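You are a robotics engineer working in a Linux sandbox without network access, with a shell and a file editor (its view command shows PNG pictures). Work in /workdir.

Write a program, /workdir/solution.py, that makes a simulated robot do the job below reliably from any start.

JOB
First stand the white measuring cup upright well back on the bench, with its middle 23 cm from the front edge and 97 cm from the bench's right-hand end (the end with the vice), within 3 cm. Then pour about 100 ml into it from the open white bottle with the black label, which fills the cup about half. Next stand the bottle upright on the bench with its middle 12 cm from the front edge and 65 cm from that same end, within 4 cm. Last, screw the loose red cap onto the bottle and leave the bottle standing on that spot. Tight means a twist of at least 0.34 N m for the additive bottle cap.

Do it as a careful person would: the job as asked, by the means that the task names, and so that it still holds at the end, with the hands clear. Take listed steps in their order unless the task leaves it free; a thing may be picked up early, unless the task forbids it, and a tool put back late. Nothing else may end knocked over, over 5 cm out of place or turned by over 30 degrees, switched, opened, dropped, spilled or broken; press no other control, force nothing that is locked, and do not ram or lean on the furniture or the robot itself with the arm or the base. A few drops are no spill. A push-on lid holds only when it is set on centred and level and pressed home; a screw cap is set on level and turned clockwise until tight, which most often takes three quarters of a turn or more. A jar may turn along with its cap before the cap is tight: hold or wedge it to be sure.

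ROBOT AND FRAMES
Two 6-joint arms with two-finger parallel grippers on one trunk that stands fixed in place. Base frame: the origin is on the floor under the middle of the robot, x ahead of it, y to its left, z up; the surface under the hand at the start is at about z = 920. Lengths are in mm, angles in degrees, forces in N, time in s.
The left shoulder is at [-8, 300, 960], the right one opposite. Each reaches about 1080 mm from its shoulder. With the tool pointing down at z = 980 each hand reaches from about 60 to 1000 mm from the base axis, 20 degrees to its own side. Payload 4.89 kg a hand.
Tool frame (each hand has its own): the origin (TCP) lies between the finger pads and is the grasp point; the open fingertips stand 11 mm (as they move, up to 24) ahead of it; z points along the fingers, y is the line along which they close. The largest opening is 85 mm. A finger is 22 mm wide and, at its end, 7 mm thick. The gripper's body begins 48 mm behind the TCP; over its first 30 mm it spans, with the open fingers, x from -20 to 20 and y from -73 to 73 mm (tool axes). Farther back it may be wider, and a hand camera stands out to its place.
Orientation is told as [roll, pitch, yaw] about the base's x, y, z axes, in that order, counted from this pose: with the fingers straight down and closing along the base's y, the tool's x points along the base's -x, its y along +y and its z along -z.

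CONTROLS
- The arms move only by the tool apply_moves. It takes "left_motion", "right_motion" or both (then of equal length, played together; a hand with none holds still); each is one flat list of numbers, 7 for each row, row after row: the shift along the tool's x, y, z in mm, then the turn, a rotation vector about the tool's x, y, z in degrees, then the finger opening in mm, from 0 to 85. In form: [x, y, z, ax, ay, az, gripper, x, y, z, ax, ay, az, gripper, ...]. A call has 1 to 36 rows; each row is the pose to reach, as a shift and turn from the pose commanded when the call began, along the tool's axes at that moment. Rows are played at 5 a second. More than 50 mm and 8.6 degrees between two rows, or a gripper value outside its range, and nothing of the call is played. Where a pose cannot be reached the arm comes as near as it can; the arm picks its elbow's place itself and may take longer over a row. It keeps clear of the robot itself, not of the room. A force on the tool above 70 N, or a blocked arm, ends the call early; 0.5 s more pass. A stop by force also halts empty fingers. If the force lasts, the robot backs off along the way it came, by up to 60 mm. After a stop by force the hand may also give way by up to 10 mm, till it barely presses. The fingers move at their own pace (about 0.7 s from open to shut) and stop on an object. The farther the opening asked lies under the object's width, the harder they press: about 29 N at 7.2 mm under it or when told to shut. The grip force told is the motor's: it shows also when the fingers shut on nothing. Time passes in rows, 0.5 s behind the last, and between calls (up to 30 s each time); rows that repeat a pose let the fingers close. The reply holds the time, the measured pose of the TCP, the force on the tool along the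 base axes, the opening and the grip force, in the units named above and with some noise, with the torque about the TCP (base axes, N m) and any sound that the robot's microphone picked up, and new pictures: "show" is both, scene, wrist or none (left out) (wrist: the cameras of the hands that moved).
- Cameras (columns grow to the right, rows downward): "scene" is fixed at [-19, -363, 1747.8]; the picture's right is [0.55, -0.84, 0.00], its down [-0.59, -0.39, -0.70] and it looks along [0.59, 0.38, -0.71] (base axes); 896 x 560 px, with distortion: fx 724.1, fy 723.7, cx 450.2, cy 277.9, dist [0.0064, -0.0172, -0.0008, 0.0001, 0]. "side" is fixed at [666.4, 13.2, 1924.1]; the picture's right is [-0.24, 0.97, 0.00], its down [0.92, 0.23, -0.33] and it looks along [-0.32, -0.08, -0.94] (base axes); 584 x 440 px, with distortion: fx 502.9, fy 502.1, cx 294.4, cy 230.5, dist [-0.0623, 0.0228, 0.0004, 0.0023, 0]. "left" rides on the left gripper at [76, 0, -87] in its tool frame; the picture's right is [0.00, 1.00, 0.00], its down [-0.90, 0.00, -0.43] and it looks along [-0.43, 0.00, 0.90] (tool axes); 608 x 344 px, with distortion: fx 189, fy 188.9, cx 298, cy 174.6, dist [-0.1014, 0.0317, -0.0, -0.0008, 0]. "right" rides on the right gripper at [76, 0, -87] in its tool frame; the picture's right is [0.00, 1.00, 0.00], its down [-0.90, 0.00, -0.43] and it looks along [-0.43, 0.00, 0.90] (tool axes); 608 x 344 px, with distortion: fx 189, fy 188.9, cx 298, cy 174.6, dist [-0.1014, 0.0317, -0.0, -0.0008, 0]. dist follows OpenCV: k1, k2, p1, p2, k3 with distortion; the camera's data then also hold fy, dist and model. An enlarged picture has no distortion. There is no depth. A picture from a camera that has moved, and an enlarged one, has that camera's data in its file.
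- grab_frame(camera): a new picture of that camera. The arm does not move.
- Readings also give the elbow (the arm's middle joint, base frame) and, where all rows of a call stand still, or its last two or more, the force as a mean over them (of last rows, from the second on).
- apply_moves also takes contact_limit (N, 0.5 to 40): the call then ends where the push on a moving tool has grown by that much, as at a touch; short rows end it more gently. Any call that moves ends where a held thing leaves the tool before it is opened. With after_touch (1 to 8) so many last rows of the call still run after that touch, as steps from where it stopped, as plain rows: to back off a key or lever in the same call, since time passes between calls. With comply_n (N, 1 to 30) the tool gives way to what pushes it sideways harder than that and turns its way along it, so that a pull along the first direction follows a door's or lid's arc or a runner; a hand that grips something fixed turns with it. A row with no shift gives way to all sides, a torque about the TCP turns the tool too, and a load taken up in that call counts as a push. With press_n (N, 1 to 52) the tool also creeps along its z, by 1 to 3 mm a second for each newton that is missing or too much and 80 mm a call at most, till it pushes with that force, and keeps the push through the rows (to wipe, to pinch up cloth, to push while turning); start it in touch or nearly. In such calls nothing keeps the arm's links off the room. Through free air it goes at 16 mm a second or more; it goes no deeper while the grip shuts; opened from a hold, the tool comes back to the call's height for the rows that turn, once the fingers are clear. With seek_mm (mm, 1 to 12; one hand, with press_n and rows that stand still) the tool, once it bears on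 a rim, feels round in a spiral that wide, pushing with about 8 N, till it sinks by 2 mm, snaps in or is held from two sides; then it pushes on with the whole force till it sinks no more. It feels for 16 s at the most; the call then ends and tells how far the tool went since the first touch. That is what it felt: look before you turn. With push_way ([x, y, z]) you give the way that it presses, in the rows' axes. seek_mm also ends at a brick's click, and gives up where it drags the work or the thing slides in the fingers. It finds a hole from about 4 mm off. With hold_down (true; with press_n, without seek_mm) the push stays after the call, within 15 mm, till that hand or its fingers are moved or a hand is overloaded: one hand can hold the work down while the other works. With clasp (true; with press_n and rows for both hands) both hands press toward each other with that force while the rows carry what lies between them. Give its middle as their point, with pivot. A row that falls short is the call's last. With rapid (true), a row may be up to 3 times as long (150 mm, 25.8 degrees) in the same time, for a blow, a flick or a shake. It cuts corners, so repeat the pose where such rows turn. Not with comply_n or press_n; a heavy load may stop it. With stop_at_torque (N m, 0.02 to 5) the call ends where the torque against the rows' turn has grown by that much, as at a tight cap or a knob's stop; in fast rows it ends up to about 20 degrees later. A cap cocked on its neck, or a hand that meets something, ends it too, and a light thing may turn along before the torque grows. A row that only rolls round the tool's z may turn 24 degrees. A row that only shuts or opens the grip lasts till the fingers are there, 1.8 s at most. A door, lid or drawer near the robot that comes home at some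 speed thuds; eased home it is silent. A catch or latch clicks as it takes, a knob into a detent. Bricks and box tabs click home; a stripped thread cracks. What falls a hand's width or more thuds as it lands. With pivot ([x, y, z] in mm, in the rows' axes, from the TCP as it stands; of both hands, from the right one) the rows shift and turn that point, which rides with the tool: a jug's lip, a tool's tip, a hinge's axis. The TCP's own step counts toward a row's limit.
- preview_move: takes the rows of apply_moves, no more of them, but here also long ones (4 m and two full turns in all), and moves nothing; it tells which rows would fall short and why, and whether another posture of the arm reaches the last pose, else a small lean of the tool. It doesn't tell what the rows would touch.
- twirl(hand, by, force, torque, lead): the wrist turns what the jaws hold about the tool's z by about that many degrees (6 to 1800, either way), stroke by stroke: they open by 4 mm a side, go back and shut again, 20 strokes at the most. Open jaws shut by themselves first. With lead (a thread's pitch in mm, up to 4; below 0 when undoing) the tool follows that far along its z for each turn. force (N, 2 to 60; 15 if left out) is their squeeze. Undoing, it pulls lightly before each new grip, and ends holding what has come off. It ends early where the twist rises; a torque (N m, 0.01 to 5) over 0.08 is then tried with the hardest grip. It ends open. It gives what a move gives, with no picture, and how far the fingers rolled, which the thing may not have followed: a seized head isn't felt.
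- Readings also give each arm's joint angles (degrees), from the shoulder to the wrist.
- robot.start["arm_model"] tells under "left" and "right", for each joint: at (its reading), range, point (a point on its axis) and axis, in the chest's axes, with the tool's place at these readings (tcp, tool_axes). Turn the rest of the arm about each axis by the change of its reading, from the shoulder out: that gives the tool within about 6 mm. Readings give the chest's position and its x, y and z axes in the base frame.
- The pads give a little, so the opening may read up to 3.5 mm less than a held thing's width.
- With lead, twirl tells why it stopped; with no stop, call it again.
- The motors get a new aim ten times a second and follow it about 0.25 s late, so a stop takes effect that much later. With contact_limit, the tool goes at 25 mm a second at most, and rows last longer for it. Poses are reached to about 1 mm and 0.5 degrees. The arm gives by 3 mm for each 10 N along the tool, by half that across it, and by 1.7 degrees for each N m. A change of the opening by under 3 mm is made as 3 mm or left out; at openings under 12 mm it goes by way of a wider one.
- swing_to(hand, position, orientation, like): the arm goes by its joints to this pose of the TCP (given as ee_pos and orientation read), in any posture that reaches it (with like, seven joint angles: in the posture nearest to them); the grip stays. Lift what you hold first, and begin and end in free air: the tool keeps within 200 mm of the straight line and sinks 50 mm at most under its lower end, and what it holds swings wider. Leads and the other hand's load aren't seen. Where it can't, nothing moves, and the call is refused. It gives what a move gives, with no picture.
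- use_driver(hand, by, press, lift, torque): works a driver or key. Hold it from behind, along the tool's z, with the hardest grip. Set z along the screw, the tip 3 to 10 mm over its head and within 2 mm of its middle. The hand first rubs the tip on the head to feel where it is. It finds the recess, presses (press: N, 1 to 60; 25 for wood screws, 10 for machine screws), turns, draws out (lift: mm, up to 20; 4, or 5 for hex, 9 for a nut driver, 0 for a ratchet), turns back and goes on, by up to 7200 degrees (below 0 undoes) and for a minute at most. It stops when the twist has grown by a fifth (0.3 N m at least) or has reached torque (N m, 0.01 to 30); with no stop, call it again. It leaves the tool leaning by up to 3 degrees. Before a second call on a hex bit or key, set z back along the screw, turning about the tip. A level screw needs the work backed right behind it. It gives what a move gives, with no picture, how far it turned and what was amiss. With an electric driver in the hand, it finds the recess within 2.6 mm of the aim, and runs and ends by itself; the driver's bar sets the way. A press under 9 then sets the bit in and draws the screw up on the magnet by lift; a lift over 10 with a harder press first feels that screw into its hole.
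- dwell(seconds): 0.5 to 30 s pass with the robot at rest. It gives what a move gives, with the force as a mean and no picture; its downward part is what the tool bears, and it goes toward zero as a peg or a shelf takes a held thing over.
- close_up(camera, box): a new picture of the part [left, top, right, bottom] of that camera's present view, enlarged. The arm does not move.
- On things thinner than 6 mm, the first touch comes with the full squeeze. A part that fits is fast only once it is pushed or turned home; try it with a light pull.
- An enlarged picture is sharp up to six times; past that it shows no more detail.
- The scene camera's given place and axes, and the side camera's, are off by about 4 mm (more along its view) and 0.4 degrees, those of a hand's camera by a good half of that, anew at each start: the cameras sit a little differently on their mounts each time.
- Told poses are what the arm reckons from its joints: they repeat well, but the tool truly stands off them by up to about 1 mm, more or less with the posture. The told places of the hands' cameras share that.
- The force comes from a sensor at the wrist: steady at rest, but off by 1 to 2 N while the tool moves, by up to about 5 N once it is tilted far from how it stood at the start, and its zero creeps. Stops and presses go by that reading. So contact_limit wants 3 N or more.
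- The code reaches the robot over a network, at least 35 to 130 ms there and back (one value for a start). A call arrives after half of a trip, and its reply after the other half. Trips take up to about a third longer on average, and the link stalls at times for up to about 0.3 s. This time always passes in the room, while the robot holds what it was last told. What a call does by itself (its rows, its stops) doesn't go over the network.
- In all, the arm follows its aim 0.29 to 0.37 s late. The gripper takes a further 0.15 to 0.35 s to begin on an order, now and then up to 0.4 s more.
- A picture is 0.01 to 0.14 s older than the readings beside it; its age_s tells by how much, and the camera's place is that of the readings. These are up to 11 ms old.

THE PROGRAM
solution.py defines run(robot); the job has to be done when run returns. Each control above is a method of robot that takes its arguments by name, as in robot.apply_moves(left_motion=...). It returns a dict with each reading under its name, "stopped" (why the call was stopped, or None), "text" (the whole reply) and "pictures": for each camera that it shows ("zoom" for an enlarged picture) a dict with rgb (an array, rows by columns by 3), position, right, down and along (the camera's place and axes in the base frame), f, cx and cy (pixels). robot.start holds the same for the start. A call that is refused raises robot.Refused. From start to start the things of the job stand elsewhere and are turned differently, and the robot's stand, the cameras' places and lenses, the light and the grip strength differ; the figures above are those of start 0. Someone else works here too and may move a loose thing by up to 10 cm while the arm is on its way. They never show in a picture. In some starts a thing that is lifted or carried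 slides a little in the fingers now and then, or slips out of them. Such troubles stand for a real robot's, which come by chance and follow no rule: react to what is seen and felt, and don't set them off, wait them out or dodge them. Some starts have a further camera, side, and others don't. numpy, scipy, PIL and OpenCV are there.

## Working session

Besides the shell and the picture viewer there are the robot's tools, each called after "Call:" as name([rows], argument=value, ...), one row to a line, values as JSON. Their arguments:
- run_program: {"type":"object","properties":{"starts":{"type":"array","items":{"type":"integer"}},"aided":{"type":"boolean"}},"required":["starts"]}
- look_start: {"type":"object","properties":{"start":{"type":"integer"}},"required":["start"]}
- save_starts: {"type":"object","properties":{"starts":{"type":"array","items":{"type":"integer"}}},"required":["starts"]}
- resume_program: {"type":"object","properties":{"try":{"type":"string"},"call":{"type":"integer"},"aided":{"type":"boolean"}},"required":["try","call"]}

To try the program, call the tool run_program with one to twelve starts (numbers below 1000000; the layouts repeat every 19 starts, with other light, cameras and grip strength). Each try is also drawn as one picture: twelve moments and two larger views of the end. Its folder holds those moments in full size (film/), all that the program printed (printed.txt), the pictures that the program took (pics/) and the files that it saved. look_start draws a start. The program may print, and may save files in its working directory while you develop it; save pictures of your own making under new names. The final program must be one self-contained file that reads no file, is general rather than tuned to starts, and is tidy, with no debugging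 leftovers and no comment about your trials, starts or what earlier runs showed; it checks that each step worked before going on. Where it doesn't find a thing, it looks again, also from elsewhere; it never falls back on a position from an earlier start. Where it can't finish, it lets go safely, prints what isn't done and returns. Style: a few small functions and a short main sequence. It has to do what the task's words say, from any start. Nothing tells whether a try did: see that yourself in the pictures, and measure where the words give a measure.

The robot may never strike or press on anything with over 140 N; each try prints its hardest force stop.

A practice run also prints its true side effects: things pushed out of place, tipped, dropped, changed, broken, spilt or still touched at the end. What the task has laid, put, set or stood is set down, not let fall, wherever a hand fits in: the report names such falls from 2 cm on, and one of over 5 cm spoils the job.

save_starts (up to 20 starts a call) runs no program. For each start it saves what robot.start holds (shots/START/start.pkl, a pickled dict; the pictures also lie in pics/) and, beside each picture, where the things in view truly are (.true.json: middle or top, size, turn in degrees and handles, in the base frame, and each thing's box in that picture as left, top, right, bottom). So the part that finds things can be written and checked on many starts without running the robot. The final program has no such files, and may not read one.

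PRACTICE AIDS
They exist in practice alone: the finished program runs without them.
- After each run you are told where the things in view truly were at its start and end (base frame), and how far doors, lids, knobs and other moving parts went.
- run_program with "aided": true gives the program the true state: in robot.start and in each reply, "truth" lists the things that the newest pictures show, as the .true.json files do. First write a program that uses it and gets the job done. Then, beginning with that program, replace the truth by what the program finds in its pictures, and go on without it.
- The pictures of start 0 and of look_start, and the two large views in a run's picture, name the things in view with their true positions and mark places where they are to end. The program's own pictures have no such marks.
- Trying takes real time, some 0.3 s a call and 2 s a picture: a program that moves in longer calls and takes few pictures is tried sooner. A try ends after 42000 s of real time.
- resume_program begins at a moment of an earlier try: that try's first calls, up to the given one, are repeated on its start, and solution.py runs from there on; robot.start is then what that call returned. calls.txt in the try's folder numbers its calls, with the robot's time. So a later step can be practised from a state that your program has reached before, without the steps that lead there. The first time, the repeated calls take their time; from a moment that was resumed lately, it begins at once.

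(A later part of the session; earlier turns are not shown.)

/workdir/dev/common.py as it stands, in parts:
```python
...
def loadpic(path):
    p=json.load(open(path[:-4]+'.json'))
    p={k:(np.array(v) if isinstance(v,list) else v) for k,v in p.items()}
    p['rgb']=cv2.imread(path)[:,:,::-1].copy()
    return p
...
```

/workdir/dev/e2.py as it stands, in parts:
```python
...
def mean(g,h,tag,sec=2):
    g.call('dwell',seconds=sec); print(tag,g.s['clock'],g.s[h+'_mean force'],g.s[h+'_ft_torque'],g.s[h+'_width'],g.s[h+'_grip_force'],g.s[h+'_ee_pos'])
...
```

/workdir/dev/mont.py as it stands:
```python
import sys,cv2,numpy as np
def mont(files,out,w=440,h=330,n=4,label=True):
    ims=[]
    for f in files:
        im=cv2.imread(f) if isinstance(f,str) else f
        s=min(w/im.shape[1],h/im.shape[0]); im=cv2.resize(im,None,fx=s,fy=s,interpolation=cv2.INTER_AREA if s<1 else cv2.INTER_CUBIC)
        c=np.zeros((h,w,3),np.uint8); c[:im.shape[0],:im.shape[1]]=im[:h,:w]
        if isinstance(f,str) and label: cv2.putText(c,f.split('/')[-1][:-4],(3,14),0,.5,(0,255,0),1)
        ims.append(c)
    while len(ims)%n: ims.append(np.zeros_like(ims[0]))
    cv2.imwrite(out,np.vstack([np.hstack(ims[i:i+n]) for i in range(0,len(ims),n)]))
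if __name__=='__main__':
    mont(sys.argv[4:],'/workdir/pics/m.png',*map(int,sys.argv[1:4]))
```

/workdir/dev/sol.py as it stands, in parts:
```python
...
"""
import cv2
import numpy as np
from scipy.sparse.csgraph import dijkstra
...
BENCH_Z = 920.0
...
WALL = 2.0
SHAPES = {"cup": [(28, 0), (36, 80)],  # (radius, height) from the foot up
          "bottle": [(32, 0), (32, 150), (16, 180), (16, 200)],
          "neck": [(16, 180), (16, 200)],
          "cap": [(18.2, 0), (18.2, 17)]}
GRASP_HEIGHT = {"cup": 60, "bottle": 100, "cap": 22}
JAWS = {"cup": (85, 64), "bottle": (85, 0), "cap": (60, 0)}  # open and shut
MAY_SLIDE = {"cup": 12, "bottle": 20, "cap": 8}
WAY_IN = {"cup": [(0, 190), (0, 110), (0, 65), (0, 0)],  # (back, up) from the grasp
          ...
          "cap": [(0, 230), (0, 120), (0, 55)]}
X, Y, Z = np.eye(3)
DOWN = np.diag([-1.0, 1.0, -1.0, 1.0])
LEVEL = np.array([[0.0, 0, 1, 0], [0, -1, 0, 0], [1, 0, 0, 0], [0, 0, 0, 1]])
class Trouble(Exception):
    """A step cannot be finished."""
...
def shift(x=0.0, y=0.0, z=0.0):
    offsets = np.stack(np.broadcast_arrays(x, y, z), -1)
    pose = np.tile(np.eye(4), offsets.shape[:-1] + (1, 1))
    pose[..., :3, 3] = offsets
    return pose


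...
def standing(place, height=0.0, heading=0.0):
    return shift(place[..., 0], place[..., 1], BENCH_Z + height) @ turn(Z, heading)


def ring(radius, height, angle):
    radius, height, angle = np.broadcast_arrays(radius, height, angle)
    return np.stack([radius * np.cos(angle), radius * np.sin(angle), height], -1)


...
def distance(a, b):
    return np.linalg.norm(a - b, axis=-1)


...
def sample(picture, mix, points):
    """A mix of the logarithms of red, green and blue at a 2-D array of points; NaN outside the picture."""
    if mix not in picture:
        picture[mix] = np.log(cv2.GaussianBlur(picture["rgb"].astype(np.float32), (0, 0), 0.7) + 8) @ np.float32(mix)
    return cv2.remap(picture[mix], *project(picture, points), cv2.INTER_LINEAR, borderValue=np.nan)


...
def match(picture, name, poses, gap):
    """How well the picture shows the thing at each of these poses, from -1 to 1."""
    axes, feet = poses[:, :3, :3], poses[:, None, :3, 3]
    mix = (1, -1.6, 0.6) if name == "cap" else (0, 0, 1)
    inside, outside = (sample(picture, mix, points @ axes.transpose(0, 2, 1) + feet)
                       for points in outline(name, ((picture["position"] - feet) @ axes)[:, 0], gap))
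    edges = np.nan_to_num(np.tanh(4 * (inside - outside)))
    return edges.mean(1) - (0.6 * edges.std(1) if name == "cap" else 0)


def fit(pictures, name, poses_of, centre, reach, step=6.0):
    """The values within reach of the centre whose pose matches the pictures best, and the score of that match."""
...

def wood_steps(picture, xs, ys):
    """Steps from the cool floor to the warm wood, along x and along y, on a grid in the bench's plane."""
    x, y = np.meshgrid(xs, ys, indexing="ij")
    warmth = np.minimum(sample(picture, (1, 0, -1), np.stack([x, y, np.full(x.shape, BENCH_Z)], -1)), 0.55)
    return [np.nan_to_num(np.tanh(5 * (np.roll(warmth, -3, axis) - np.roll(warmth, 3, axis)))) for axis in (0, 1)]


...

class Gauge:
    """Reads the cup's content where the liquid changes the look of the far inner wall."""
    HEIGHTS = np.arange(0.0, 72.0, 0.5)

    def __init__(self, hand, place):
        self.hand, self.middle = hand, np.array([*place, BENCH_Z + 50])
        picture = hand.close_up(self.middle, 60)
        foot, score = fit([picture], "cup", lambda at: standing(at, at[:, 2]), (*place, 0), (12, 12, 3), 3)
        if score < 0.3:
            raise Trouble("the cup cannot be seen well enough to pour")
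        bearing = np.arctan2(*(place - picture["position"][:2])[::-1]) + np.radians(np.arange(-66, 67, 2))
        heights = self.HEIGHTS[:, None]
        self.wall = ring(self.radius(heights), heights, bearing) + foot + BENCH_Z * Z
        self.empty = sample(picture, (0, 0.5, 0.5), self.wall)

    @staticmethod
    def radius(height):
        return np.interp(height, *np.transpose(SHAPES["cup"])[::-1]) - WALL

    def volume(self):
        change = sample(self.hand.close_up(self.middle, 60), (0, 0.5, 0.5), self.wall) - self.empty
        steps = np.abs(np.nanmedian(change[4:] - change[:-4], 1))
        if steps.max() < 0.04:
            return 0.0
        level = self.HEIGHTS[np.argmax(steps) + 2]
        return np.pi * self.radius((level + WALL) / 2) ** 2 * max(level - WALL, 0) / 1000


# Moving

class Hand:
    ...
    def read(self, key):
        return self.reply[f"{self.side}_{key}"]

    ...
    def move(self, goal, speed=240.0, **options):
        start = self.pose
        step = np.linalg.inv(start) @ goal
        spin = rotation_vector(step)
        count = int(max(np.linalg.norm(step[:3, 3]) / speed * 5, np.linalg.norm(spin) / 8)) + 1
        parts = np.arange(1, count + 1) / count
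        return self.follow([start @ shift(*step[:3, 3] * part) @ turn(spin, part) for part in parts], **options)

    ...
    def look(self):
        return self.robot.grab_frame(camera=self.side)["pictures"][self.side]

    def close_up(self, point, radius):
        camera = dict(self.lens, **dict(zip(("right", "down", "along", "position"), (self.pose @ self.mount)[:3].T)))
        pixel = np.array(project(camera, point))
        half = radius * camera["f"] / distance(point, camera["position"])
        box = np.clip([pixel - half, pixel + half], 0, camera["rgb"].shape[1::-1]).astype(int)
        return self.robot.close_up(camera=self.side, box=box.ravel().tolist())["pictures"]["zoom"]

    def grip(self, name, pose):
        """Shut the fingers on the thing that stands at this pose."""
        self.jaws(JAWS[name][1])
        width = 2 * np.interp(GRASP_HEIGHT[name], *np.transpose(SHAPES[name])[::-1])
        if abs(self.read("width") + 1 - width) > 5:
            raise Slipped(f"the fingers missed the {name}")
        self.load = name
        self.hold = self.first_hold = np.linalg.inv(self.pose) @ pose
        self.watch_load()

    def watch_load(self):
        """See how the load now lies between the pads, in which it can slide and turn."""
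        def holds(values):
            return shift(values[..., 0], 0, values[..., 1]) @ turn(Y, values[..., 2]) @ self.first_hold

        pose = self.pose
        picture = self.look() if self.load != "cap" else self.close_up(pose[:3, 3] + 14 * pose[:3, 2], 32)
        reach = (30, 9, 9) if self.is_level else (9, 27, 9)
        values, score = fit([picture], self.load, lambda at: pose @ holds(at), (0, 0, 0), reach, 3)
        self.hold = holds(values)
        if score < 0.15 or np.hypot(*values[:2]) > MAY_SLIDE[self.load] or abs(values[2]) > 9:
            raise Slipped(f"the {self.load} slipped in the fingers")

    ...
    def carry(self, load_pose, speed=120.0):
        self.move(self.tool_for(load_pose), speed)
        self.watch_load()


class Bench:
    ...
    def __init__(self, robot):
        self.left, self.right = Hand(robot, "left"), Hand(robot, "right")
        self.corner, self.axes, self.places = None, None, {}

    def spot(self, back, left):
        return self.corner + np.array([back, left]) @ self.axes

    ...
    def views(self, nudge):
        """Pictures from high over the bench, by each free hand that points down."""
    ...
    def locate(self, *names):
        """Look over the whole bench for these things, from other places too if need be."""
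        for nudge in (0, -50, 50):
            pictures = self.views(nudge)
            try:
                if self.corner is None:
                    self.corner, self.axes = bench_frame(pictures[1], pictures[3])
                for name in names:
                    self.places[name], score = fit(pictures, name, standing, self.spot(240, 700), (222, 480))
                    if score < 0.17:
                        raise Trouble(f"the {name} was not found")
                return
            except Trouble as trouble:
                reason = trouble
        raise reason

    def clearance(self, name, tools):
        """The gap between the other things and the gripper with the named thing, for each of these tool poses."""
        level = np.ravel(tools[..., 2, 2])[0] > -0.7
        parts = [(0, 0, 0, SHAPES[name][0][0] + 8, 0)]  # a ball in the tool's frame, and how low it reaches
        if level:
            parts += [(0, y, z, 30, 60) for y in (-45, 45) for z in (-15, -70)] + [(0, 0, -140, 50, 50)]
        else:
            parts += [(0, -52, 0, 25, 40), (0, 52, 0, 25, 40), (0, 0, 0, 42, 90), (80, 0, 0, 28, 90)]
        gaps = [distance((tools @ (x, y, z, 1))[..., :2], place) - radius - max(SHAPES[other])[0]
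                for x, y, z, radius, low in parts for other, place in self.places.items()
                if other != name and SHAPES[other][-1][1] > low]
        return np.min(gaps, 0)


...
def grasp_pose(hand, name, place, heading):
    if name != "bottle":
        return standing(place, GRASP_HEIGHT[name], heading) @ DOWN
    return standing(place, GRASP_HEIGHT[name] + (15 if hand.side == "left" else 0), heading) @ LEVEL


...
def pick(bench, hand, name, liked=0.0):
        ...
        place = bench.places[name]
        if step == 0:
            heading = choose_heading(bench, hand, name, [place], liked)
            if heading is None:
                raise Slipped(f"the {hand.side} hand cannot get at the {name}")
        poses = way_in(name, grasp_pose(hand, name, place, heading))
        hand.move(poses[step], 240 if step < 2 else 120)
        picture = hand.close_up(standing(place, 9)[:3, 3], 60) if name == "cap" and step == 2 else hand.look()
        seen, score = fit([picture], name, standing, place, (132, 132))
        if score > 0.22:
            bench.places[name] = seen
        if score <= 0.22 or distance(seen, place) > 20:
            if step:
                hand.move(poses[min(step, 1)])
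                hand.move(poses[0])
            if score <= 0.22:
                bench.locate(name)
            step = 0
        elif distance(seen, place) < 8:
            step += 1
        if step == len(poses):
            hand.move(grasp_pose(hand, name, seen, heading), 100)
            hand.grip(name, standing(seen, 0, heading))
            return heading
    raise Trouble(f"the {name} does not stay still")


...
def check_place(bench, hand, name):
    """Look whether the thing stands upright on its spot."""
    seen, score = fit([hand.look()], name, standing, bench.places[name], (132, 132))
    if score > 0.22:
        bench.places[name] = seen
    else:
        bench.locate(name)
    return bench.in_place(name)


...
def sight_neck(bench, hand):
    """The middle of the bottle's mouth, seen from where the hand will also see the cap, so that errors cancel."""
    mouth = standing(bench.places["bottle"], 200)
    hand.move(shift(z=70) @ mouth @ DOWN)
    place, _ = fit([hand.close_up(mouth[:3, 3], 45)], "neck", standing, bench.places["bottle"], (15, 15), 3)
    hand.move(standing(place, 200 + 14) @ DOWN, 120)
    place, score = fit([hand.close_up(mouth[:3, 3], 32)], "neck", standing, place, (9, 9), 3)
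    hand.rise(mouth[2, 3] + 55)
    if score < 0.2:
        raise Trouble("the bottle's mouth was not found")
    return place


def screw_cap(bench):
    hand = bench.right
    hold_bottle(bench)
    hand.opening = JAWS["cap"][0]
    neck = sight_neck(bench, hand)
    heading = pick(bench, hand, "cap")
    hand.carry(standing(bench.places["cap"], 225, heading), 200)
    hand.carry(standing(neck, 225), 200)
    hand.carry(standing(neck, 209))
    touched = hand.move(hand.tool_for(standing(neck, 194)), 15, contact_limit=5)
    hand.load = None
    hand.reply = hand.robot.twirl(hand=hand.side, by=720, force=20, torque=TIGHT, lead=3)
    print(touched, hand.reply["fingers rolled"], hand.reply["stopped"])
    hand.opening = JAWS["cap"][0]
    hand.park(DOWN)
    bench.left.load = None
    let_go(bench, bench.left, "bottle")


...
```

View /workdir/pics/m.png

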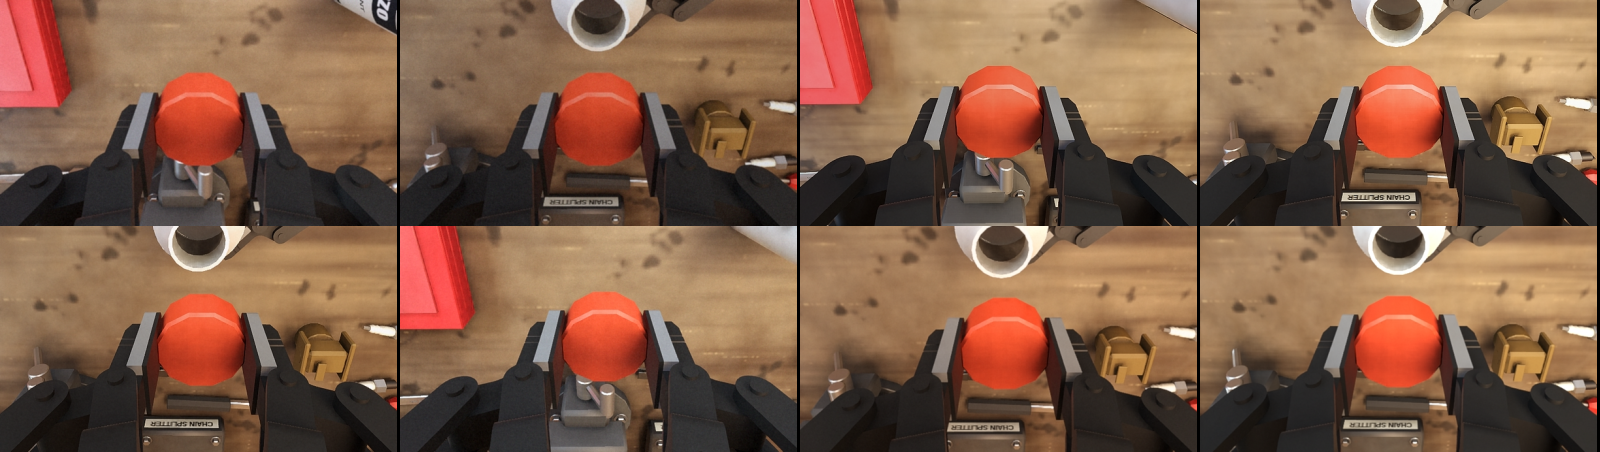

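```bash
cd /workdir/dev; python3 - <<'E'
s=open('sol.py').read()
def rep(a,b,n=1):
    global s
    assert s.count(a)>=1,a
    s=s.replace(a,b)
rep('"cap": 22}','"cap": 24}')
rep('MAY_SLIDE = {"cup": 12, "bottle": 20, "cap": 8}','''MAY_SLIDE = {"cup": 15, "bottle": 20, "cap": 12}
PLAY = {"cup": (12, 27, 9, 4), "bottle": (30, 12, 9, 4), "cap": (6, 9, 0.5, 4)}  # tool x, z, degrees about y, y''')
rep('''def wood_steps''','''def find(pictures, name, place, reach, step=6.0):
    """The foot of the upright thing within reach of a place, as x, y and the height over the bench, and its score."""
    return fit(pictures, name, lambda foot: standing(foot, foot[:, 2]), (*place, 0), (*reach, 3), step)


def wood_steps''')
rep('fit([picture], "cup", lambda at: standing(at, at[:, 2]), (*place, 0), (12, 12, 3), 3)','find([picture], "cup", place, (12, 12), 3)')
rep("if score < 0.3:\n            raise Trouble(\"the cup cannot","if score < 0.4:\n            raise Trouble(\"the cup cannot")
rep("return shift(values[..., 0], 0, values[..., 1]) @","return shift(values[..., 0], values[..., 3], values[..., 1]) @")
rep('''        reach = (30, 9, 9) if self.is_level else (9, 27, 9)
        values, score = fit([picture], self.load, lambda at: pose @ holds(at), (0, 0, 0), reach, 3)
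''','''        values, score = fit([picture], self.load, lambda at: pose @ holds(at), np.zeros(4), PLAY[self.load], 3)
''')
rep('''                    self.places[name], score = fit(pictures, name, standing, self.spot(240, 700), (222, 480))
                    if score < 0.17:
                        raise Trouble(f"the {name} was not found")
''','''                    foot, score = find(pictures, name, self.spot(220, 700), (186, 480))
                    if score < 0.15:
                        raise Trouble(f"the {name} was not found")
                    self.places[name] = foot[:2]
''')
rep('''        for nudge in (0, -50, 50):
            pictures = self.views(nudge)
''','''        for _ in range(3):
            pictures = self.views(next(self.nudges))
''')
rep("self.corner, self.axes, self.places = None, None, {}\n","self.corner, self.axes, self.places = None, None, {}\n        self.nudges = itertools.cycle((0, -50, 40))\n")
rep("import cv2\n","import itertools\n\nimport cv2\n")
rep('''    def clearance(self''','''    def sight(self, picture, name):
        """Bring the thing's place up to date from a picture. Returns how far it changed, infinite if it is not seen."""
        foot, score = find([picture], name, self.places[name], (132, 132))
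        change = distance(foot[:2], self.places[name])
        if score < (0.2 if change < 12 else 0.45):
            return np.inf
        self.places[name] = foot[:2]
        return change

    def clearance(self''')
a=s.index("        seen, score = fit([picture], name, standing, place, (132, 132))\n        if score > 0.22"); b=s.index("            return heading\n")
s=s[:a]+'''        change = bench.sight(picture, name)
        if change > 20:
            if step:
                hand.move(poses[1])
                hand.move(poses[0])
            if change == np.inf:
                bench.locate(name)
            step = 0
        elif change < 8:
            step += 1
        if step == len(poses):
            hand.move(grasp_pose(hand, name, bench.places[name], heading), 100)
            hand.grip(name, standing(bench.places[name], 0, heading))
'''+s[b:]
rep('''    seen, score = fit([hand.look()], name, standing, bench.places[name], (132, 132))
    if score > 0.22:
        bench.places[name] = seen
    else:
        bench.locate(name)
''','''    if bench.sight(hand.look(), name) == np.inf:
        bench.locate(name)
''')
rep('''    place, _ = fit([hand.close_up(mouth[:3, 3], 45)], "neck", standing, bench.places["bottle"], (15, 15), 3)
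    hand.move(standing(place, 200 + 14) @ DOWN, 120)
    place, score = fit([hand.close_up(mouth[:3, 3], 32)], "neck", standing, place, (9, 9), 3)
''','''    foot, _ = find([hand.close_up(mouth[:3, 3], 45)], "neck", bench.places["bottle"], (15, 15), 3)
    hand.move(standing(foot, 200 + GRASP_HEIGHT["cap"]) @ DOWN, 120)
    foot, score = find([hand.close_up(mouth[:3, 3], 32)], "neck", foot[:2], (9, 9), 3)
''')
rep('''was not found")
    return place
''','''was not found")
    return foot[:2]
''')
rep("hand.carry(standing(neck, 209))","hand.carry(standing(neck, 210))")
open('sol.py','w').write(s)
E
cat sol.py hook.py > ../solution.py; python3 -m pyflakes ../solution.py 2>&1 | head
```

```text
python3.13: No module named pyflakes
```

Call:
run_program(starts=[21,23], aided=true)

```text
start 21: the program ran to its end; ended at 203 s after 200 calls; force stops 0; side effects: none; picture: runs/009_start21/film.png
truly, at the start (base frame, mm): measuring cup middle [520.0, 210.0, 960.0], turned 99.0 degrees; long workbench top [830.0, 450.0, 920.0], turned 180.0 degrees; additive bottle middle [529.0, -128.0, 1020.0], turned -79.0 degrees; additive bottle cap middle [520.0, -300.0, 929.0], turned 180.0 degrees; bench vice screw handle middle [708.0, -314.0, 1001.0], turned to 840.0 degrees (shut 0.0, open 4800.0); bench vice jaw middle [785.0, -320.0, 999.0], slid to 14.0 (shut 0.0, open 80.0); spark plug middle [683.0, 142.0, 930.0], turned -100.0 degrees; carburettor middle [700.0, 40.0, 949.0], turned -90.0 degrees; paint tin middle [700.0, 300.0, 975.0], turned -90.0 degrees; socket middle [694.0, 230.0, 938.0], turned -88.0 degrees; piece of chain middle [760.0, -200.0, 925.0], turned -95.0 degrees; sooty spark plug middle [783.0, 141.0, 930.0], turned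 -85.0 degrees
truly, at the end (base frame, mm): measuring cup middle [608.0, 197.0, 960.0], turned 102.0 degrees; long workbench top [830.0, 450.0, 920.0], turned 180.0 degrees; additive bottle middle [495.0, -120.0, 1020.0], turned -89.0 degrees; additive bottle cap middle [495.0, -120.0, 1130.0], turned -95.0 degrees; socket case lid middle [538.0, -610.0, 956.0], turned to -0.0 degrees (shut 0.0, open 115.0); carburettor middle [700.0, 40.0, 949.0], turned -90.0 degrees; socket case middle [540.0, -610.0, 931.0], turned -90.0 degrees; bench vice screw handle middle [708.0, -314.0, 1001.0], turned to 840.0 degrees (shut 0.0, open 4800.0); spark plug middle [683.0, 142.0, 930.0], turned -100.0 degrees
truly, parts that move: bench vice screw handle turns from 0 (shut) to 4800 (open) degrees: 840 at the start, 840 to 840 on the way, 840 at the end; bench vice jaw slides from 0 (shut) to 80 (open) mm: 14 at the start, 14 to 14 on the way, 14 at the end; chain splitter lever turns from 0 (shut) to 70 (open) degrees: -0 at the start, -0 to -0 on the way, -0 at the end; chain splitter ram slides from 0 (shut) to 28 (open) mm: -0 at the start, -0 to -0 on the way, -0 at the end; socket case lid turns from 0 (shut) to 115 (open) degrees: -0 at the start, -0 to -0 on the way, -0 at the end; spark test button slides from 0 (shut) to 5 (open) mm: -0 at the start, -0 to -0 on the way, -0 at the end
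the right hand cannot get at the cup
the cup holds about 187 ml
True 255.0 the twist at the wrist rose to the torque asked for
 sim 202.4 wall 959

start 23: the program ran to its end; ended at 109 s after 152 calls; force stops 0; side effects: spilled 38 ml or g; additive bottle is still touched; something was spilt; picture: runs/009_start23/film.png
truly, at the start (base frame, mm): measuring cup middle [673.0, -51.0, 960.0], turned 10.0 degrees; long workbench top [830.0, 450.0, 920.0], turned -180.0 degrees; additive bottle middle [568.0, -224.0, 1020.0], turned -107.0 degrees; additive bottle cap middle [520.0, -300.0, 929.0], turned 180.0 degrees; carburettor middle [700.0, 40.0, 949.0], turned -90.0 degrees; spark plug middle [683.0, 142.0, 930.0], turned -100.0 degrees
truly, at the end (base frame, mm): measuring cup middle [607.0, 199.0, 960.0], turned 9.0 degrees; long workbench top [830.0, 450.0, 920.0], turned -180.0 degrees; additive bottle middle [586.0, 95.0, 1044.0], turned -104.0 degrees; paint tin middle [700.0, 300.0, 975.0], turned -90.0 degrees; carburettor middle [700.0, 40.0, 949.0], turned -90.0 degrees; spark plug middle [683.0, 142.0, 930.0], turned -100.0 degrees; socket middle [693.0, 381.0, 937.0], turned -86.0 degrees; socket middle [694.0, 230.0, 938.0], turned -88.0 degrees; socket middle [690.0, 425.0, 937.0], turned -87.0 degrees; piston middle [759.0, 389.0, 946.0], turned -92.0 degrees; socket middle [688.0, 472.0, 936.0], turned -90.0 degrees; sooty spark plug middle [783.0, 142.0, 930.0], turned -85.0 degrees; spark test button middle [810.0, 470.0, 988.0], slid to -0.0 (shut 0.0, open 5.0); fitted spark plug middle [870.0, 340.0, 991.0], turned -176.0 degrees; screwdriver middle [821.0, 176.0, 931.0], turned -93.0 degrees; cylinder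 head middle [870.0, 340.0, 943.0], turned -176.0 degrees
truly, parts that move: bench vice screw handle turns from 0 (shut) to 4800 (open) degrees: 840 at the start, 840 to 840 on the way, 840 at the end; bench vice jaw slides from 0 (shut) to 80 (open) mm: 14 at the start, 14 to 14 on the way, 14 at the end; chain splitter lever turns from 0 (shut) to 70 (open) degrees: -0 at the start, -0 to -0 on the way, -0 at the end; chain splitter ram slides from 0 (shut) to 28 (open) mm: -0 at the start, -0 to -0 on the way, -0 at the end; socket case lid turns from 0 (shut) to 115 (open) degrees: -0 at the start, -0 to -0 on the way, -0 at the end; spark test button slides from 0 (shut) to 5 (open) mm: -0 at the start, -0 to -0 on the way, -0 at the end
Traceback (most recent call last):
  File "solution.py", line 719, in run
    try: _run(SPY)
         ~~~~^^^^^
  File "solution.py", line 681, in run
    step(bench)
    ~~~~^^^^^^^
  File "solution.py", line 602, in pour
    meter(hand, cup, gauge)
    ~~~~~^^^^^^^^^^^^^^^^^^
  File "solution.py", line 578, in meter
    raise Trouble(f"the bottle gave only {volume:.0f} ml")
<run_path>.Trouble: the bottle gave only 0 ml
 sim 108.7 wall 918
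```

```bash
cd /workdir; head -22 runs/009_start21/out.txt | cut -c1-150; grep -c . runs/009_start21/out.txt; for s in 21 23; do grep "vol\|tip" runs/009_start$s/out.txt | awk '/tip/{printf "%s>",$6} /vol/{printf "%s(%s) ",$4,$2}'; echo; done; grep watch_load runs/009_start23/out.txt | grep bottle | awk 'NR%3==1' | cut -c1-120; python3 dev/mont.py 330 187 6 $(ls runs/009_start21/pics/*_zoom.png | awk 'NR>6 && NR%2==1' | head -18)
```

```text
[8 7.6] fit find cup [ 527.  -129.5   -0.2] 0.22 err [   7.  -339.5   -0.2] tilt 0.0/0 t0.88
[8 7.6] fit find bottle [ 526.6 -126.     0.7] 0.54 err [-2.4  2.   0.7] tilt 0.0/0 t0.63
[8 7.6] fit find cap [ 516.6 -298.9    0.1] 0.28 err [-3.4  1.1  0.1] tilt 0.0/0 t0.35
the right hand cannot get at the cup
[11 11.7] fit find cup [ 529.9 -101.1    0.1] 0.34 err [   9.9 -311.1    0.1] tilt 0.0/0 t0.05
[19 21.0] fit find cup [516.9 211.8   1. ] 0.41 err [-3.1  1.8  1. ] tilt 0.0/0 t0.67
[23 25.8] fit find cup [518.5 211.1  -0.7] 0.73 err [-1.5  1.1 -0.7] tilt 0.0/0 t0.06
[25 27.0] fit find cup [518.8 211.5  -1.3] 0.80 err [-1.2  1.5 -1.3] tilt 0.0/0 t0.05
[27 28.3] fit find cup [518.7 211.7  -1.1] 0.79 err [-1.3  1.7 -1.1] tilt 0.0/0 t0.05
[29 29.8] fit find cup [519.  211.9  -1.2] 0.72 err [-1.   1.9 -1.2] tilt 0.0/0 t0.05
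[32 33.0] fit watch_load cup [-1.8  5.4  1.3  2.3] 0.61 err [ 0.4  2.2 -5.4] tilt 1.3/0 t0.08
[32 33.0] route [[609.0, 199.0]] t0.06
[34 34.4] fit watch_load cup [-1.5  5.5  1.3  2.3] 0.60 err [-0.1  2.2 -5.8] tilt 0.3/1 t0.09
[36 36.1] fit watch_load cup [-1.5  5.8  1.3  2.3] 0.63 err [ 0.   2.5 -5. ] tilt 0.2/1 t0.09
[37 38.6] STOP apply_moves stopped in row 1 (left hand): the force on the tool changed by as much as was asked; the commanded pose now lies on the row
[40 41.6] fit find cup [606.4 198.6  -0.8] 0.72 err [-1.6  1.6 -0.8] tilt 0.0/0 t0.06
[46 51.2] fit find bottle [ 530.4 -128.7    0.4] 0.65 err [ 1.4 -0.7  0.4] tilt 0.0/0 t0.04
[48 53.1] fit find bottle [ 527.5 -129.9    1.7] 0.67 err [-1.5 -1.9  1.7] tilt 0.0/0 t0.05
[50 54.4] fit find bottle [ 527.9 -129.8    1.5] 0.66 err [-1.1 -1.8  1.5] tilt 0.0/0 t0.05
[52 55.9] fit find bottle [ 527.7 -129.6    1.1] 0.38 err [-1.3 -1.6  1.1] tilt 0.0/0 t0.05
[55 59.1] fit watch_load bottle [ 2.5  3.6 -0.1  1.4] 0.41 err [ 1.3 -2.1  2.5] tilt 0.1/0 t0.08
[57 60.8] fit find cup [607.  199.   -1.1] 0.93 err [-1.   2.  -1.1] tilt 0.0/0 t0.03
131
56.0>0.0(69.3]) 58.0>0.0(70.6]) 60.0>0.0(71.8]) 62.0>0.0(73.2]) 64.0>0.0(74.4]) 66.0>0.0(75.6]) 68.0>0.0(76.8]) 70.0>0.0(78.1]) 72.0>0.0(79.3]) 74.0>0.0(80.6]) 76.0>0.0(81.8]) 78.0>0.0(83.0]) 80.0>0.0(84.3]) 82.0>0.0(85.5]) 84.0>0.0(86.8]) 86.0>0.0(88.0]) 88.0>0.0(89.3]) 90.0>0.0(90.5]) 92.0>0.0(91.7]) 94.0>0.0(93.0]) 96.0>157.5(94.2]) 86.0>0.0(95.6]) 88.0>0.0(96.9]) 90.0>0.0(98.1]) 92.0>0.0(99.3]) 94.0>178.8(100.6]) 84.0>183.8(102.0]) 0.0>187.2(106.3]) 
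56.0>1.1(66.0]) 57.8>1.1(67.2]) 59.7>0.0(68.4]) 61.7>0.0(69.6]) 63.7>0.0(70.8]) 65.7>0.0(71.9]) 67.7>0.0(73.1]) 69.7>0.0(74.2]) 71.7>0.0(75.3]) 73.7>0.0(76.5]) 75.7>0.0(77.7]) 77.7>0.0(78.9]) 79.7>0.0(80.1]) 81.7>0.0(81.3]) 83.7>0.0(82.4]) 85.7>0.0(83.6]) 87.7>0.0(84.7]) 89.7>0.0(85.9]) 91.7>0.0(87.0]) 93.7>0.0(88.2]) 95.7>0.0(89.4]) 97.7>0.0(90.6]) 99.7>0.0(91.8]) 101.7>0.0(93.0]) 103.7>0.0(94.2]) 105.7>0.0(95.3]) 107.7>0.0(96.5]) 109.7>0.0(98.5]) 111.7>0.0(100.5]) 113.7>0.0(101.7]) 115.7>0.0(102.9]) 0.0>gave(Trouble(f"the) 
[48 53.6] fit watch_load bottle [ 1.3  2.6 -2.   2.5] 0.39 err [ 1.4 -2.8  1.4] tilt 2.0/0 t0.09
[56 61.3] fit watch_load bottle [ 1.3  2.4 -1.8  2.5] 0.36 err [ 0.7 -3.2  1.4] tilt 0.3/2 t0.08
[64 67.2] fit watch_load bottle [-0.4  2.8 -1.5  1.5] 0.27 err [ 2.1 -1.   1.6] tilt 57.6/58 t0.09
[73 70.8] fit watch_load bottle [-0.1  1.7 -0.4  0.8] 0.32 err [ 1.1 -1.   1.4] tilt 63.6/64 t0.08
[82 74.2] fit watch_load bottle [-0.1  1.  -0.4  0.5] 0.36 err [ 0.8 -0.8  0.9] tilt 69.7/70 t0.08
[91 77.7] fit watch_load bottle [ 0.4  1.  -1.7  0.7] 0.35 err [1.1 0.3 1.6] tilt 75.8/76 t0.08
[100 81.3] fit watch_load bottle [ 0.1  2.  -0.2  0.7] 0.35 err [ 0.8 -0.2  1.1] tilt 81.6/82 t0.10
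[109 84.7] fit watch_load bottle [ 0.2  1.7 -1.6  0.5] 0.25 err [2.1 0.2 1.6] tilt 87.9/88 t0.09
[118 88.2] fit watch_load bottle [ 0.6  2.2 -1.1  0.9] 0.33 err [2.2 0.2 1.3] tilt 93.8/94 t0.11
[127 91.8] fit watch_load bottle [ 0.1  2.3 -0.3  0.5] 0.34 err [1.5 0.7 1.4] tilt 99.7/100 t0.11
[136 95.3] fit watch_load bottle [ 0.2  1.5 -1.1  0.1] 0.44 err [1.  0.9 0.4] tilt 105.6/106 t0.10
[145 100.5] fit watch_load bottle [ 0.1  2.  -0.7  0.6] 0.42 err [1.3 0.8 0.8] tilt 111.8/112 t0.10
```

View /workdir/pics/m.png

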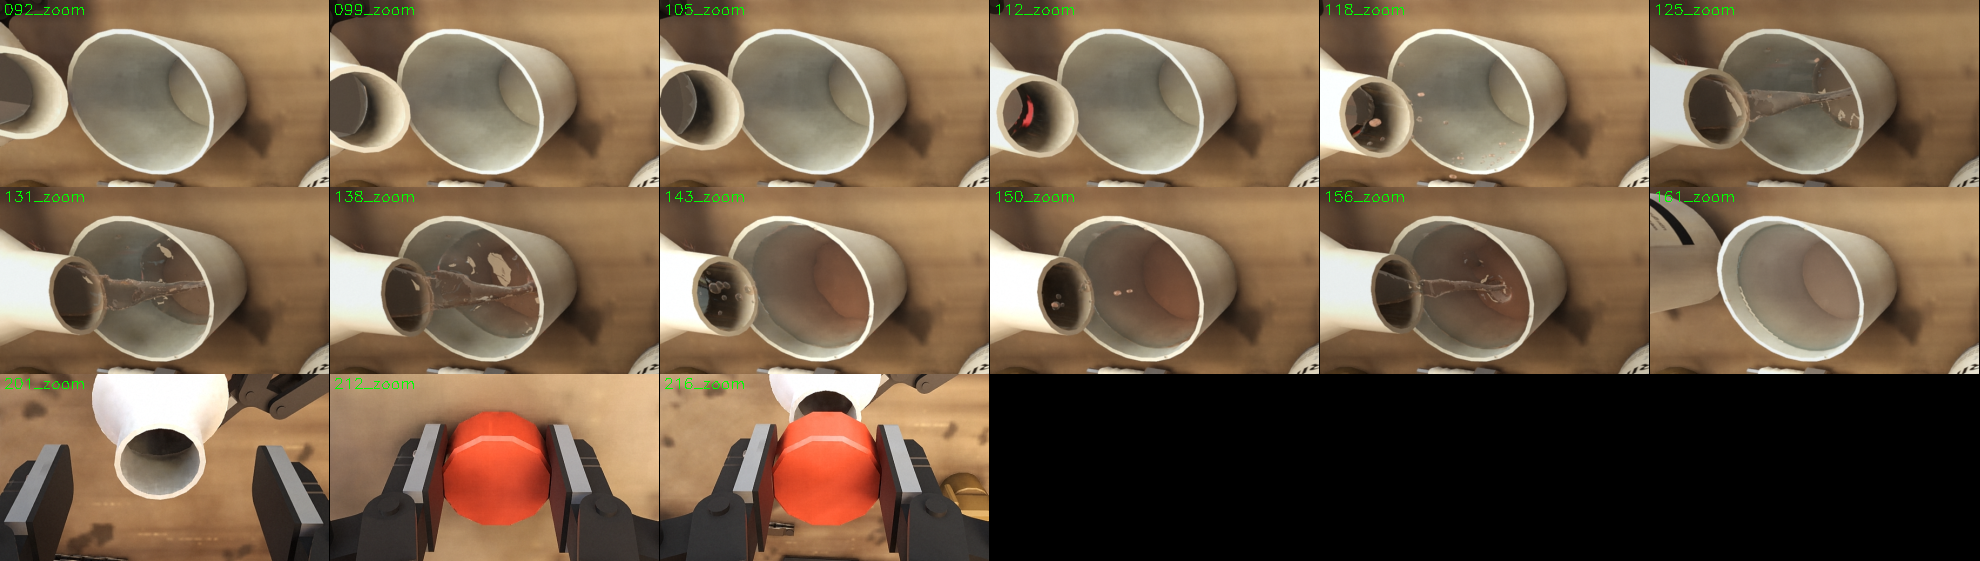

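```bash
cd /workdir/dev; cat > gdata.py <<'E'
from common import loadpic
import glob,json
exec(open('sol.py').read())
np.set_printoptions(precision=1,suppress=True,linewidth=200)
def series(d):
    out=[]
    for f in sorted(glob.glob(d+'/pics/*_zoom.png')):
        p=loadpic(f)
        if abs(p['position'][2]-1187)<6 and p['position'][1]>200: out.append(p)
    return out
H=np.arange(0,76,.5)
def unroll(d):
    S=series(d); c=S[0]['position'][:2]+(30,-120)
    foot,sc=find([S[0]],'cup',c,(12,12),3)
    b=np.arctan2(*(foot[:2]-S[0]['position'][:2])[::-1])+np.radians(np.arange(-66,67,2))
    wall=ring(Gauge.radius(H[:,None]),H[:,None],b)+foot+BENCH_Z*Z
    return np.array([np.stack([sample(p,m,wall) for m in((1,0,0),(0,1,0),(0,0,1))],-1) for p in S])
E
cat > t_g.py <<'E'
exec(open('gdata.py').read())
rows=[]
for d,sl in(('../runs/009_start21',slice(-14,None)),('../runs/009_start23',slice(-22,-8)),('../runs/004_start1',slice(-14,None))):
    U=unroll(d); D=(U-U[0])[sl]
    D=D-np.median(D[:,-12:],axis=(1,2),keepdims=True)
    rows.append(np.hstack([np.pad(np.clip(128+x[::-1]*350,0,255),((2,2),(2,2),(0,0))) for x in D]))
im=np.vstack(rows)[:,:,::-1].astype(np.uint8)
cv2.imwrite('../pics/o.png',cv2.resize(im,None,fx=2,fy=2,interpolation=cv2.INTER_NEAREST))
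E
python3 t_g.py
```

```text
(no output)
```

View /workdir/pics/o.png

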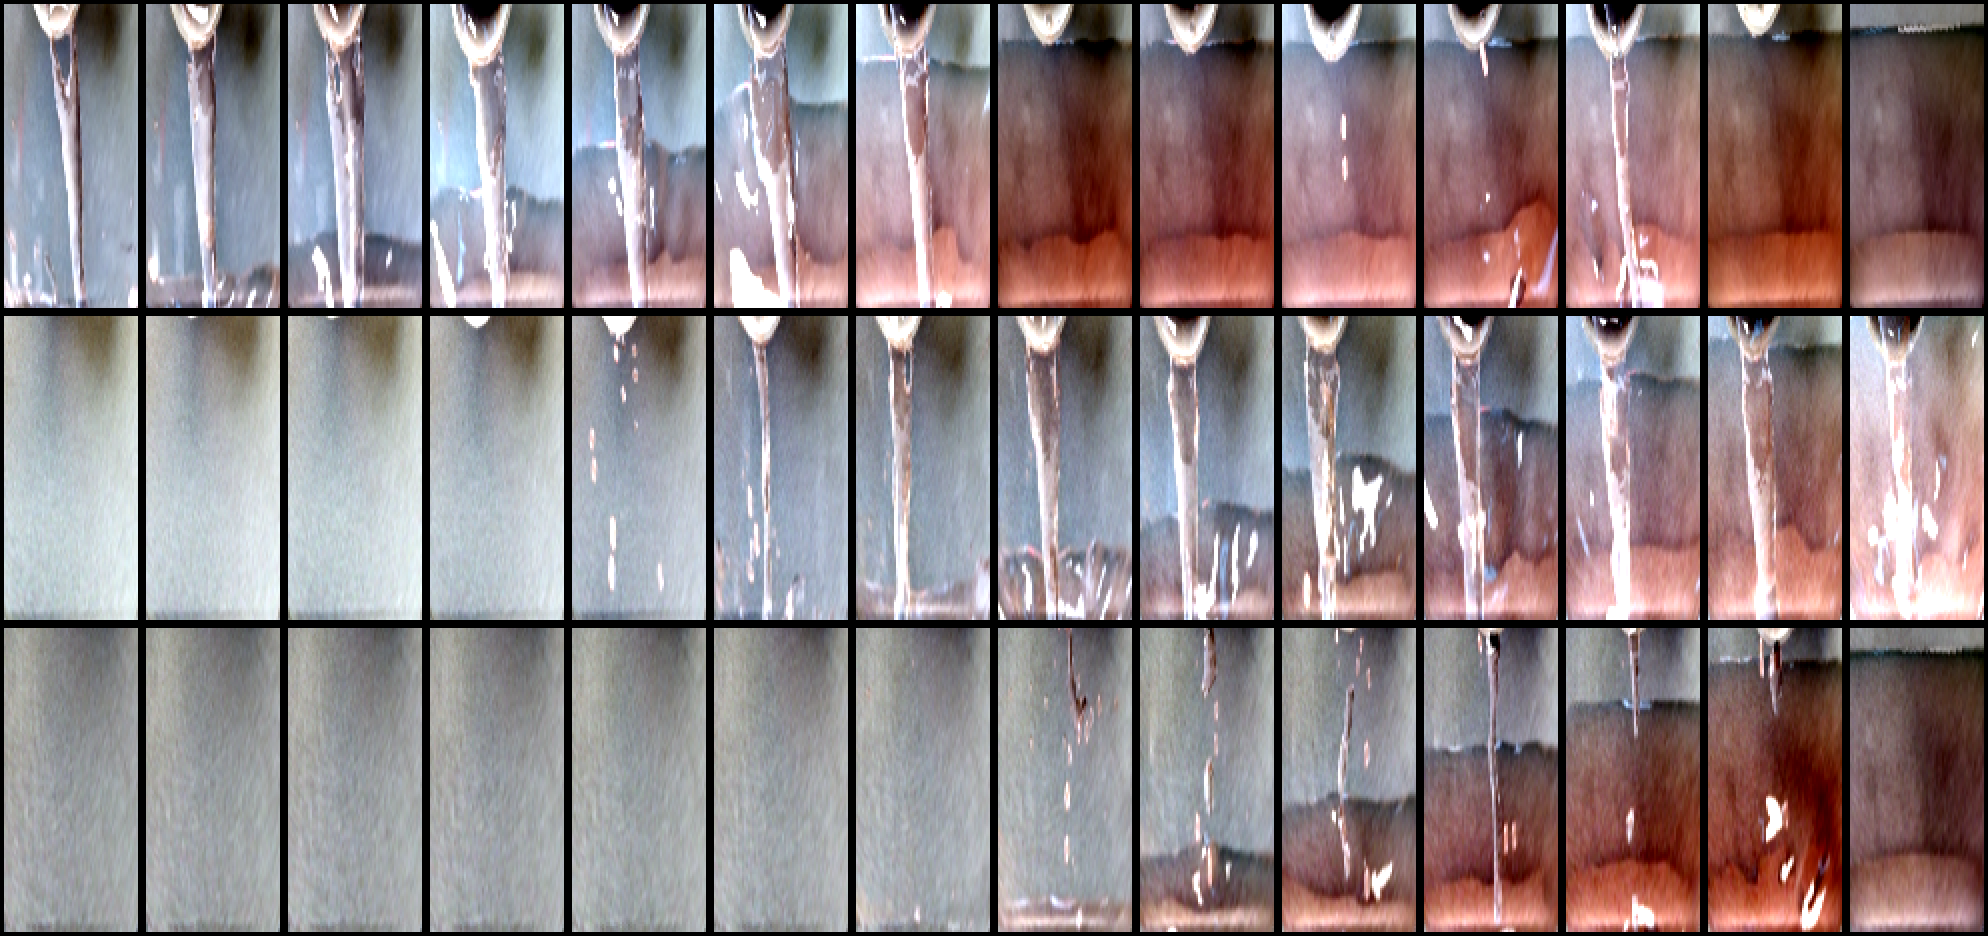

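```bash
cd /workdir/dev; python3 - <<'E'
s=open('sol.py').read()
a=s.index("class Gauge:"); b=s.index("# Moving")
s=s[:a]+'''def strongest_seam(gains):
    """The row, column by column, of the gently winding line that gathers most gain, and its mean gain."""
    rows, bends = np.arange(len(gains)), np.arange(-2, 3)[:, None]
    sources = np.clip(rows + bends, 0, len(gains) - 1)
    total, trail = np.zeros(len(gains)), []
    for column in gains.T:
        options = total[sources] - 0.015 * np.abs(bends)
        trail.append(sources[options.argmax(0), rows])
        total = options.max(0) + column
    seam = [total.argmax()]
    for came_from in trail[:0:-1]:
        seam.append(came_from[seam[-1]])
    return np.array(seam[::-1]), total.max() / len(seam)


class Gauge:
    """Reads the cup's content from the line below which the liquid darkens the far inner wall."""
    HEIGHTS = np.arange(1.0, 74.0, 0.5)

    def __init__(self, hand, place):
        self.hand, self.middle, self.running = hand, np.array([*place, BENCH_Z + 50]), False
        picture = hand.close_up(self.middle, 60)
        foot, score = find([picture], "cup", place, (12, 12), 3)
        if score < 0.4:
            raise Trouble("the cup cannot be seen well enough to pour")
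        bearing = np.arctan2(*(place - picture["position"][:2])[::-1]) + np.radians(np.arange(-66, 67, 2))
        heights = self.HEIGHTS[:, None]
        self.wall = ring(radius_at("cup", heights) - WALL, heights, bearing) + foot + BENCH_Z * Z
        self.empty = sample(picture, GREY, self.wall)

    def volume(self):
        """The millilitres in the cup. Also notes whether drops or a stream show in it."""
        change = np.nan_to_num(sample(self.hand.close_up(self.middle, 60), GREY, self.wall) - self.empty)
        specks = np.abs(change - cv2.blur(change, (9, 9)))[8:-30]
        self.running = self.running or np.mean(specks > 0.1) > 0.003
        change = cv2.blur(change, (1, 2))
        seam, strength = strongest_seam(np.clip(change[4:] - change[:-4], -0.02, 0.08))
        depth = np.median(self.HEIGHTS[seam + 2]) - WALL if strength > 0.025 else 0.0
        self.dbg = (seam, strength, np.mean(specks > 0.1))
        return np.pi * (radius_at("cup", WALL + depth / 2) - WALL) ** 2 * depth / 1000


'''+s[b:]
s=s.replace('''def ring(''','''def radius_at(name, height):
    return np.interp(height, *np.transpose(SHAPES[name])[::-1])


def ring(''')
s=s.replace("width = 2 * np.interp(GRASP_HEIGHT[name], *np.transpose(SHAPES[name])[::-1])","width = 2 * radius_at(name, GRASP_HEIGHT[name])")
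s=s.replace("X, Y, Z = np.eye(3)\n","GREY, BLUE, RED, WARM = (0.3, 0.4, 0.3), (0, 0, 1), (1, -1.6, 0.6), (1, 0, -1)  # mixes of the colours' logarithms\nX, Y, Z = np.eye(3)\n")
s=s.replace('mix = (1, -1.6, 0.6) if name == "cap" else (0, 0, 1)','mix = RED if name == "cap" else BLUE').replace("sample(picture, (1, 0, -1),","sample(picture, WARM,")
open('sol.py','w').write(s)
E
cat > t_g2.py <<'E'
exec(open('gdata.py').read())
import sys
class Fake:
    def close_up(s,*a): return s.p
rows=[]
for d in sys.argv[1:]:
    S=series(d); h=Fake(); h.p=S[0]
    if not S: continue
    g=Gauge(h,S[0]['position'][:2]+(30,-120)); out=[]; ims=[]; quiet=[]
    for p in S[1:]:
        h.p=p; v=g.volume(); seam,st,sp=g.dbg
        if v==0 and not g.running: quiet.append((st,sp)); continue
        out.append('%.0f(%.0f,%.0f)'%(v,st*1000,sp*1000))
        D=np.stack([sample(p,m,g.wall)-sample(S[0],m,g.wall) for m in((0,0,1),(0,1,0),(1,0,0))],-1); D-=np.median(D[-12:],axis=(0,1))
        im=np.clip(128+D*350,0,255); im[seam[::4]+2,np.arange(len(seam))[::4]]=(0,255,0) if v else (255,0,0)
        ims.append(np.pad(im[::-1],((1,1),(1,1),(0,0))))
    print(d[8:],'quiet max',np.max(quiet,0)*1000 if quiet else '',' '.join(out))
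    ims=[ims[i] for i in np.unique(np.linspace(0,len(ims)-1,20).round().astype(int))]; ims+=[ims[0]*0]*(20-len(ims)); rows.append(np.hstack(ims))
cv2.imwrite('../pics/o.png',cv2.resize(np.vstack(rows).astype(np.uint8),None,fx=1.4,fy=1.4 if len(rows)<7 else 1,interpolation=cv2.INTER_LINEAR))
E
python3 t_g2.py ../runs/009_start21 ../runs/009_start23 ../runs/004_start1
```

```text
009_start21 quiet max  1(62,0) 1(60,0) 1(63,0) 1(61,0) 1(62,0) 1(57,0) 1(60,0) 1(58,0) 1(62,0) 2(62,0) 1(61,0) 1(57,0) 1(60,0) 1(59,1) 1(37,109) 10(59,84) 35(68,161) 1(66,157) 94(65,103) 128(61,197) 157(76,101) 175(80,0) 174(79,0) 174(78,13) 175(78,23) 179(77,97) 180(79,0) 185(80,0)
009_start23 quiet max  1(48,0) 1(62,0) 1(53,0) 1(49,0) 1(65,0) 1(62,0) 1(56,0) 1(55,0) 1(63,0) 1(52,0) 1(58,0) 1(66,0) 1(60,0) 1(64,26) 1(42,62) 0(69,68) 32(63,111) 0(72,154) 0(70,205) 0(73,137) 154(72,100) 182(73,72) 0(67,168) 0(73,76) 0(56,88) 0(71,69) 0(66,46) 0(66,62) 0(70,5) 0(74,101) 0(73,7)
004_start1 quiet max [39.8  0. ] 1(32,0) 1(38,0) 1(40,0) 1(44,0) 1(46,0) 1(44,0) 1(47,0) 1(42,0) 1(35,0) 1(43,0) 1(43,0) 0(62,22) 43(73,52) 76(77,67) 111(76,59) 145(76,33) 180(72,82) 187(80,0)
```

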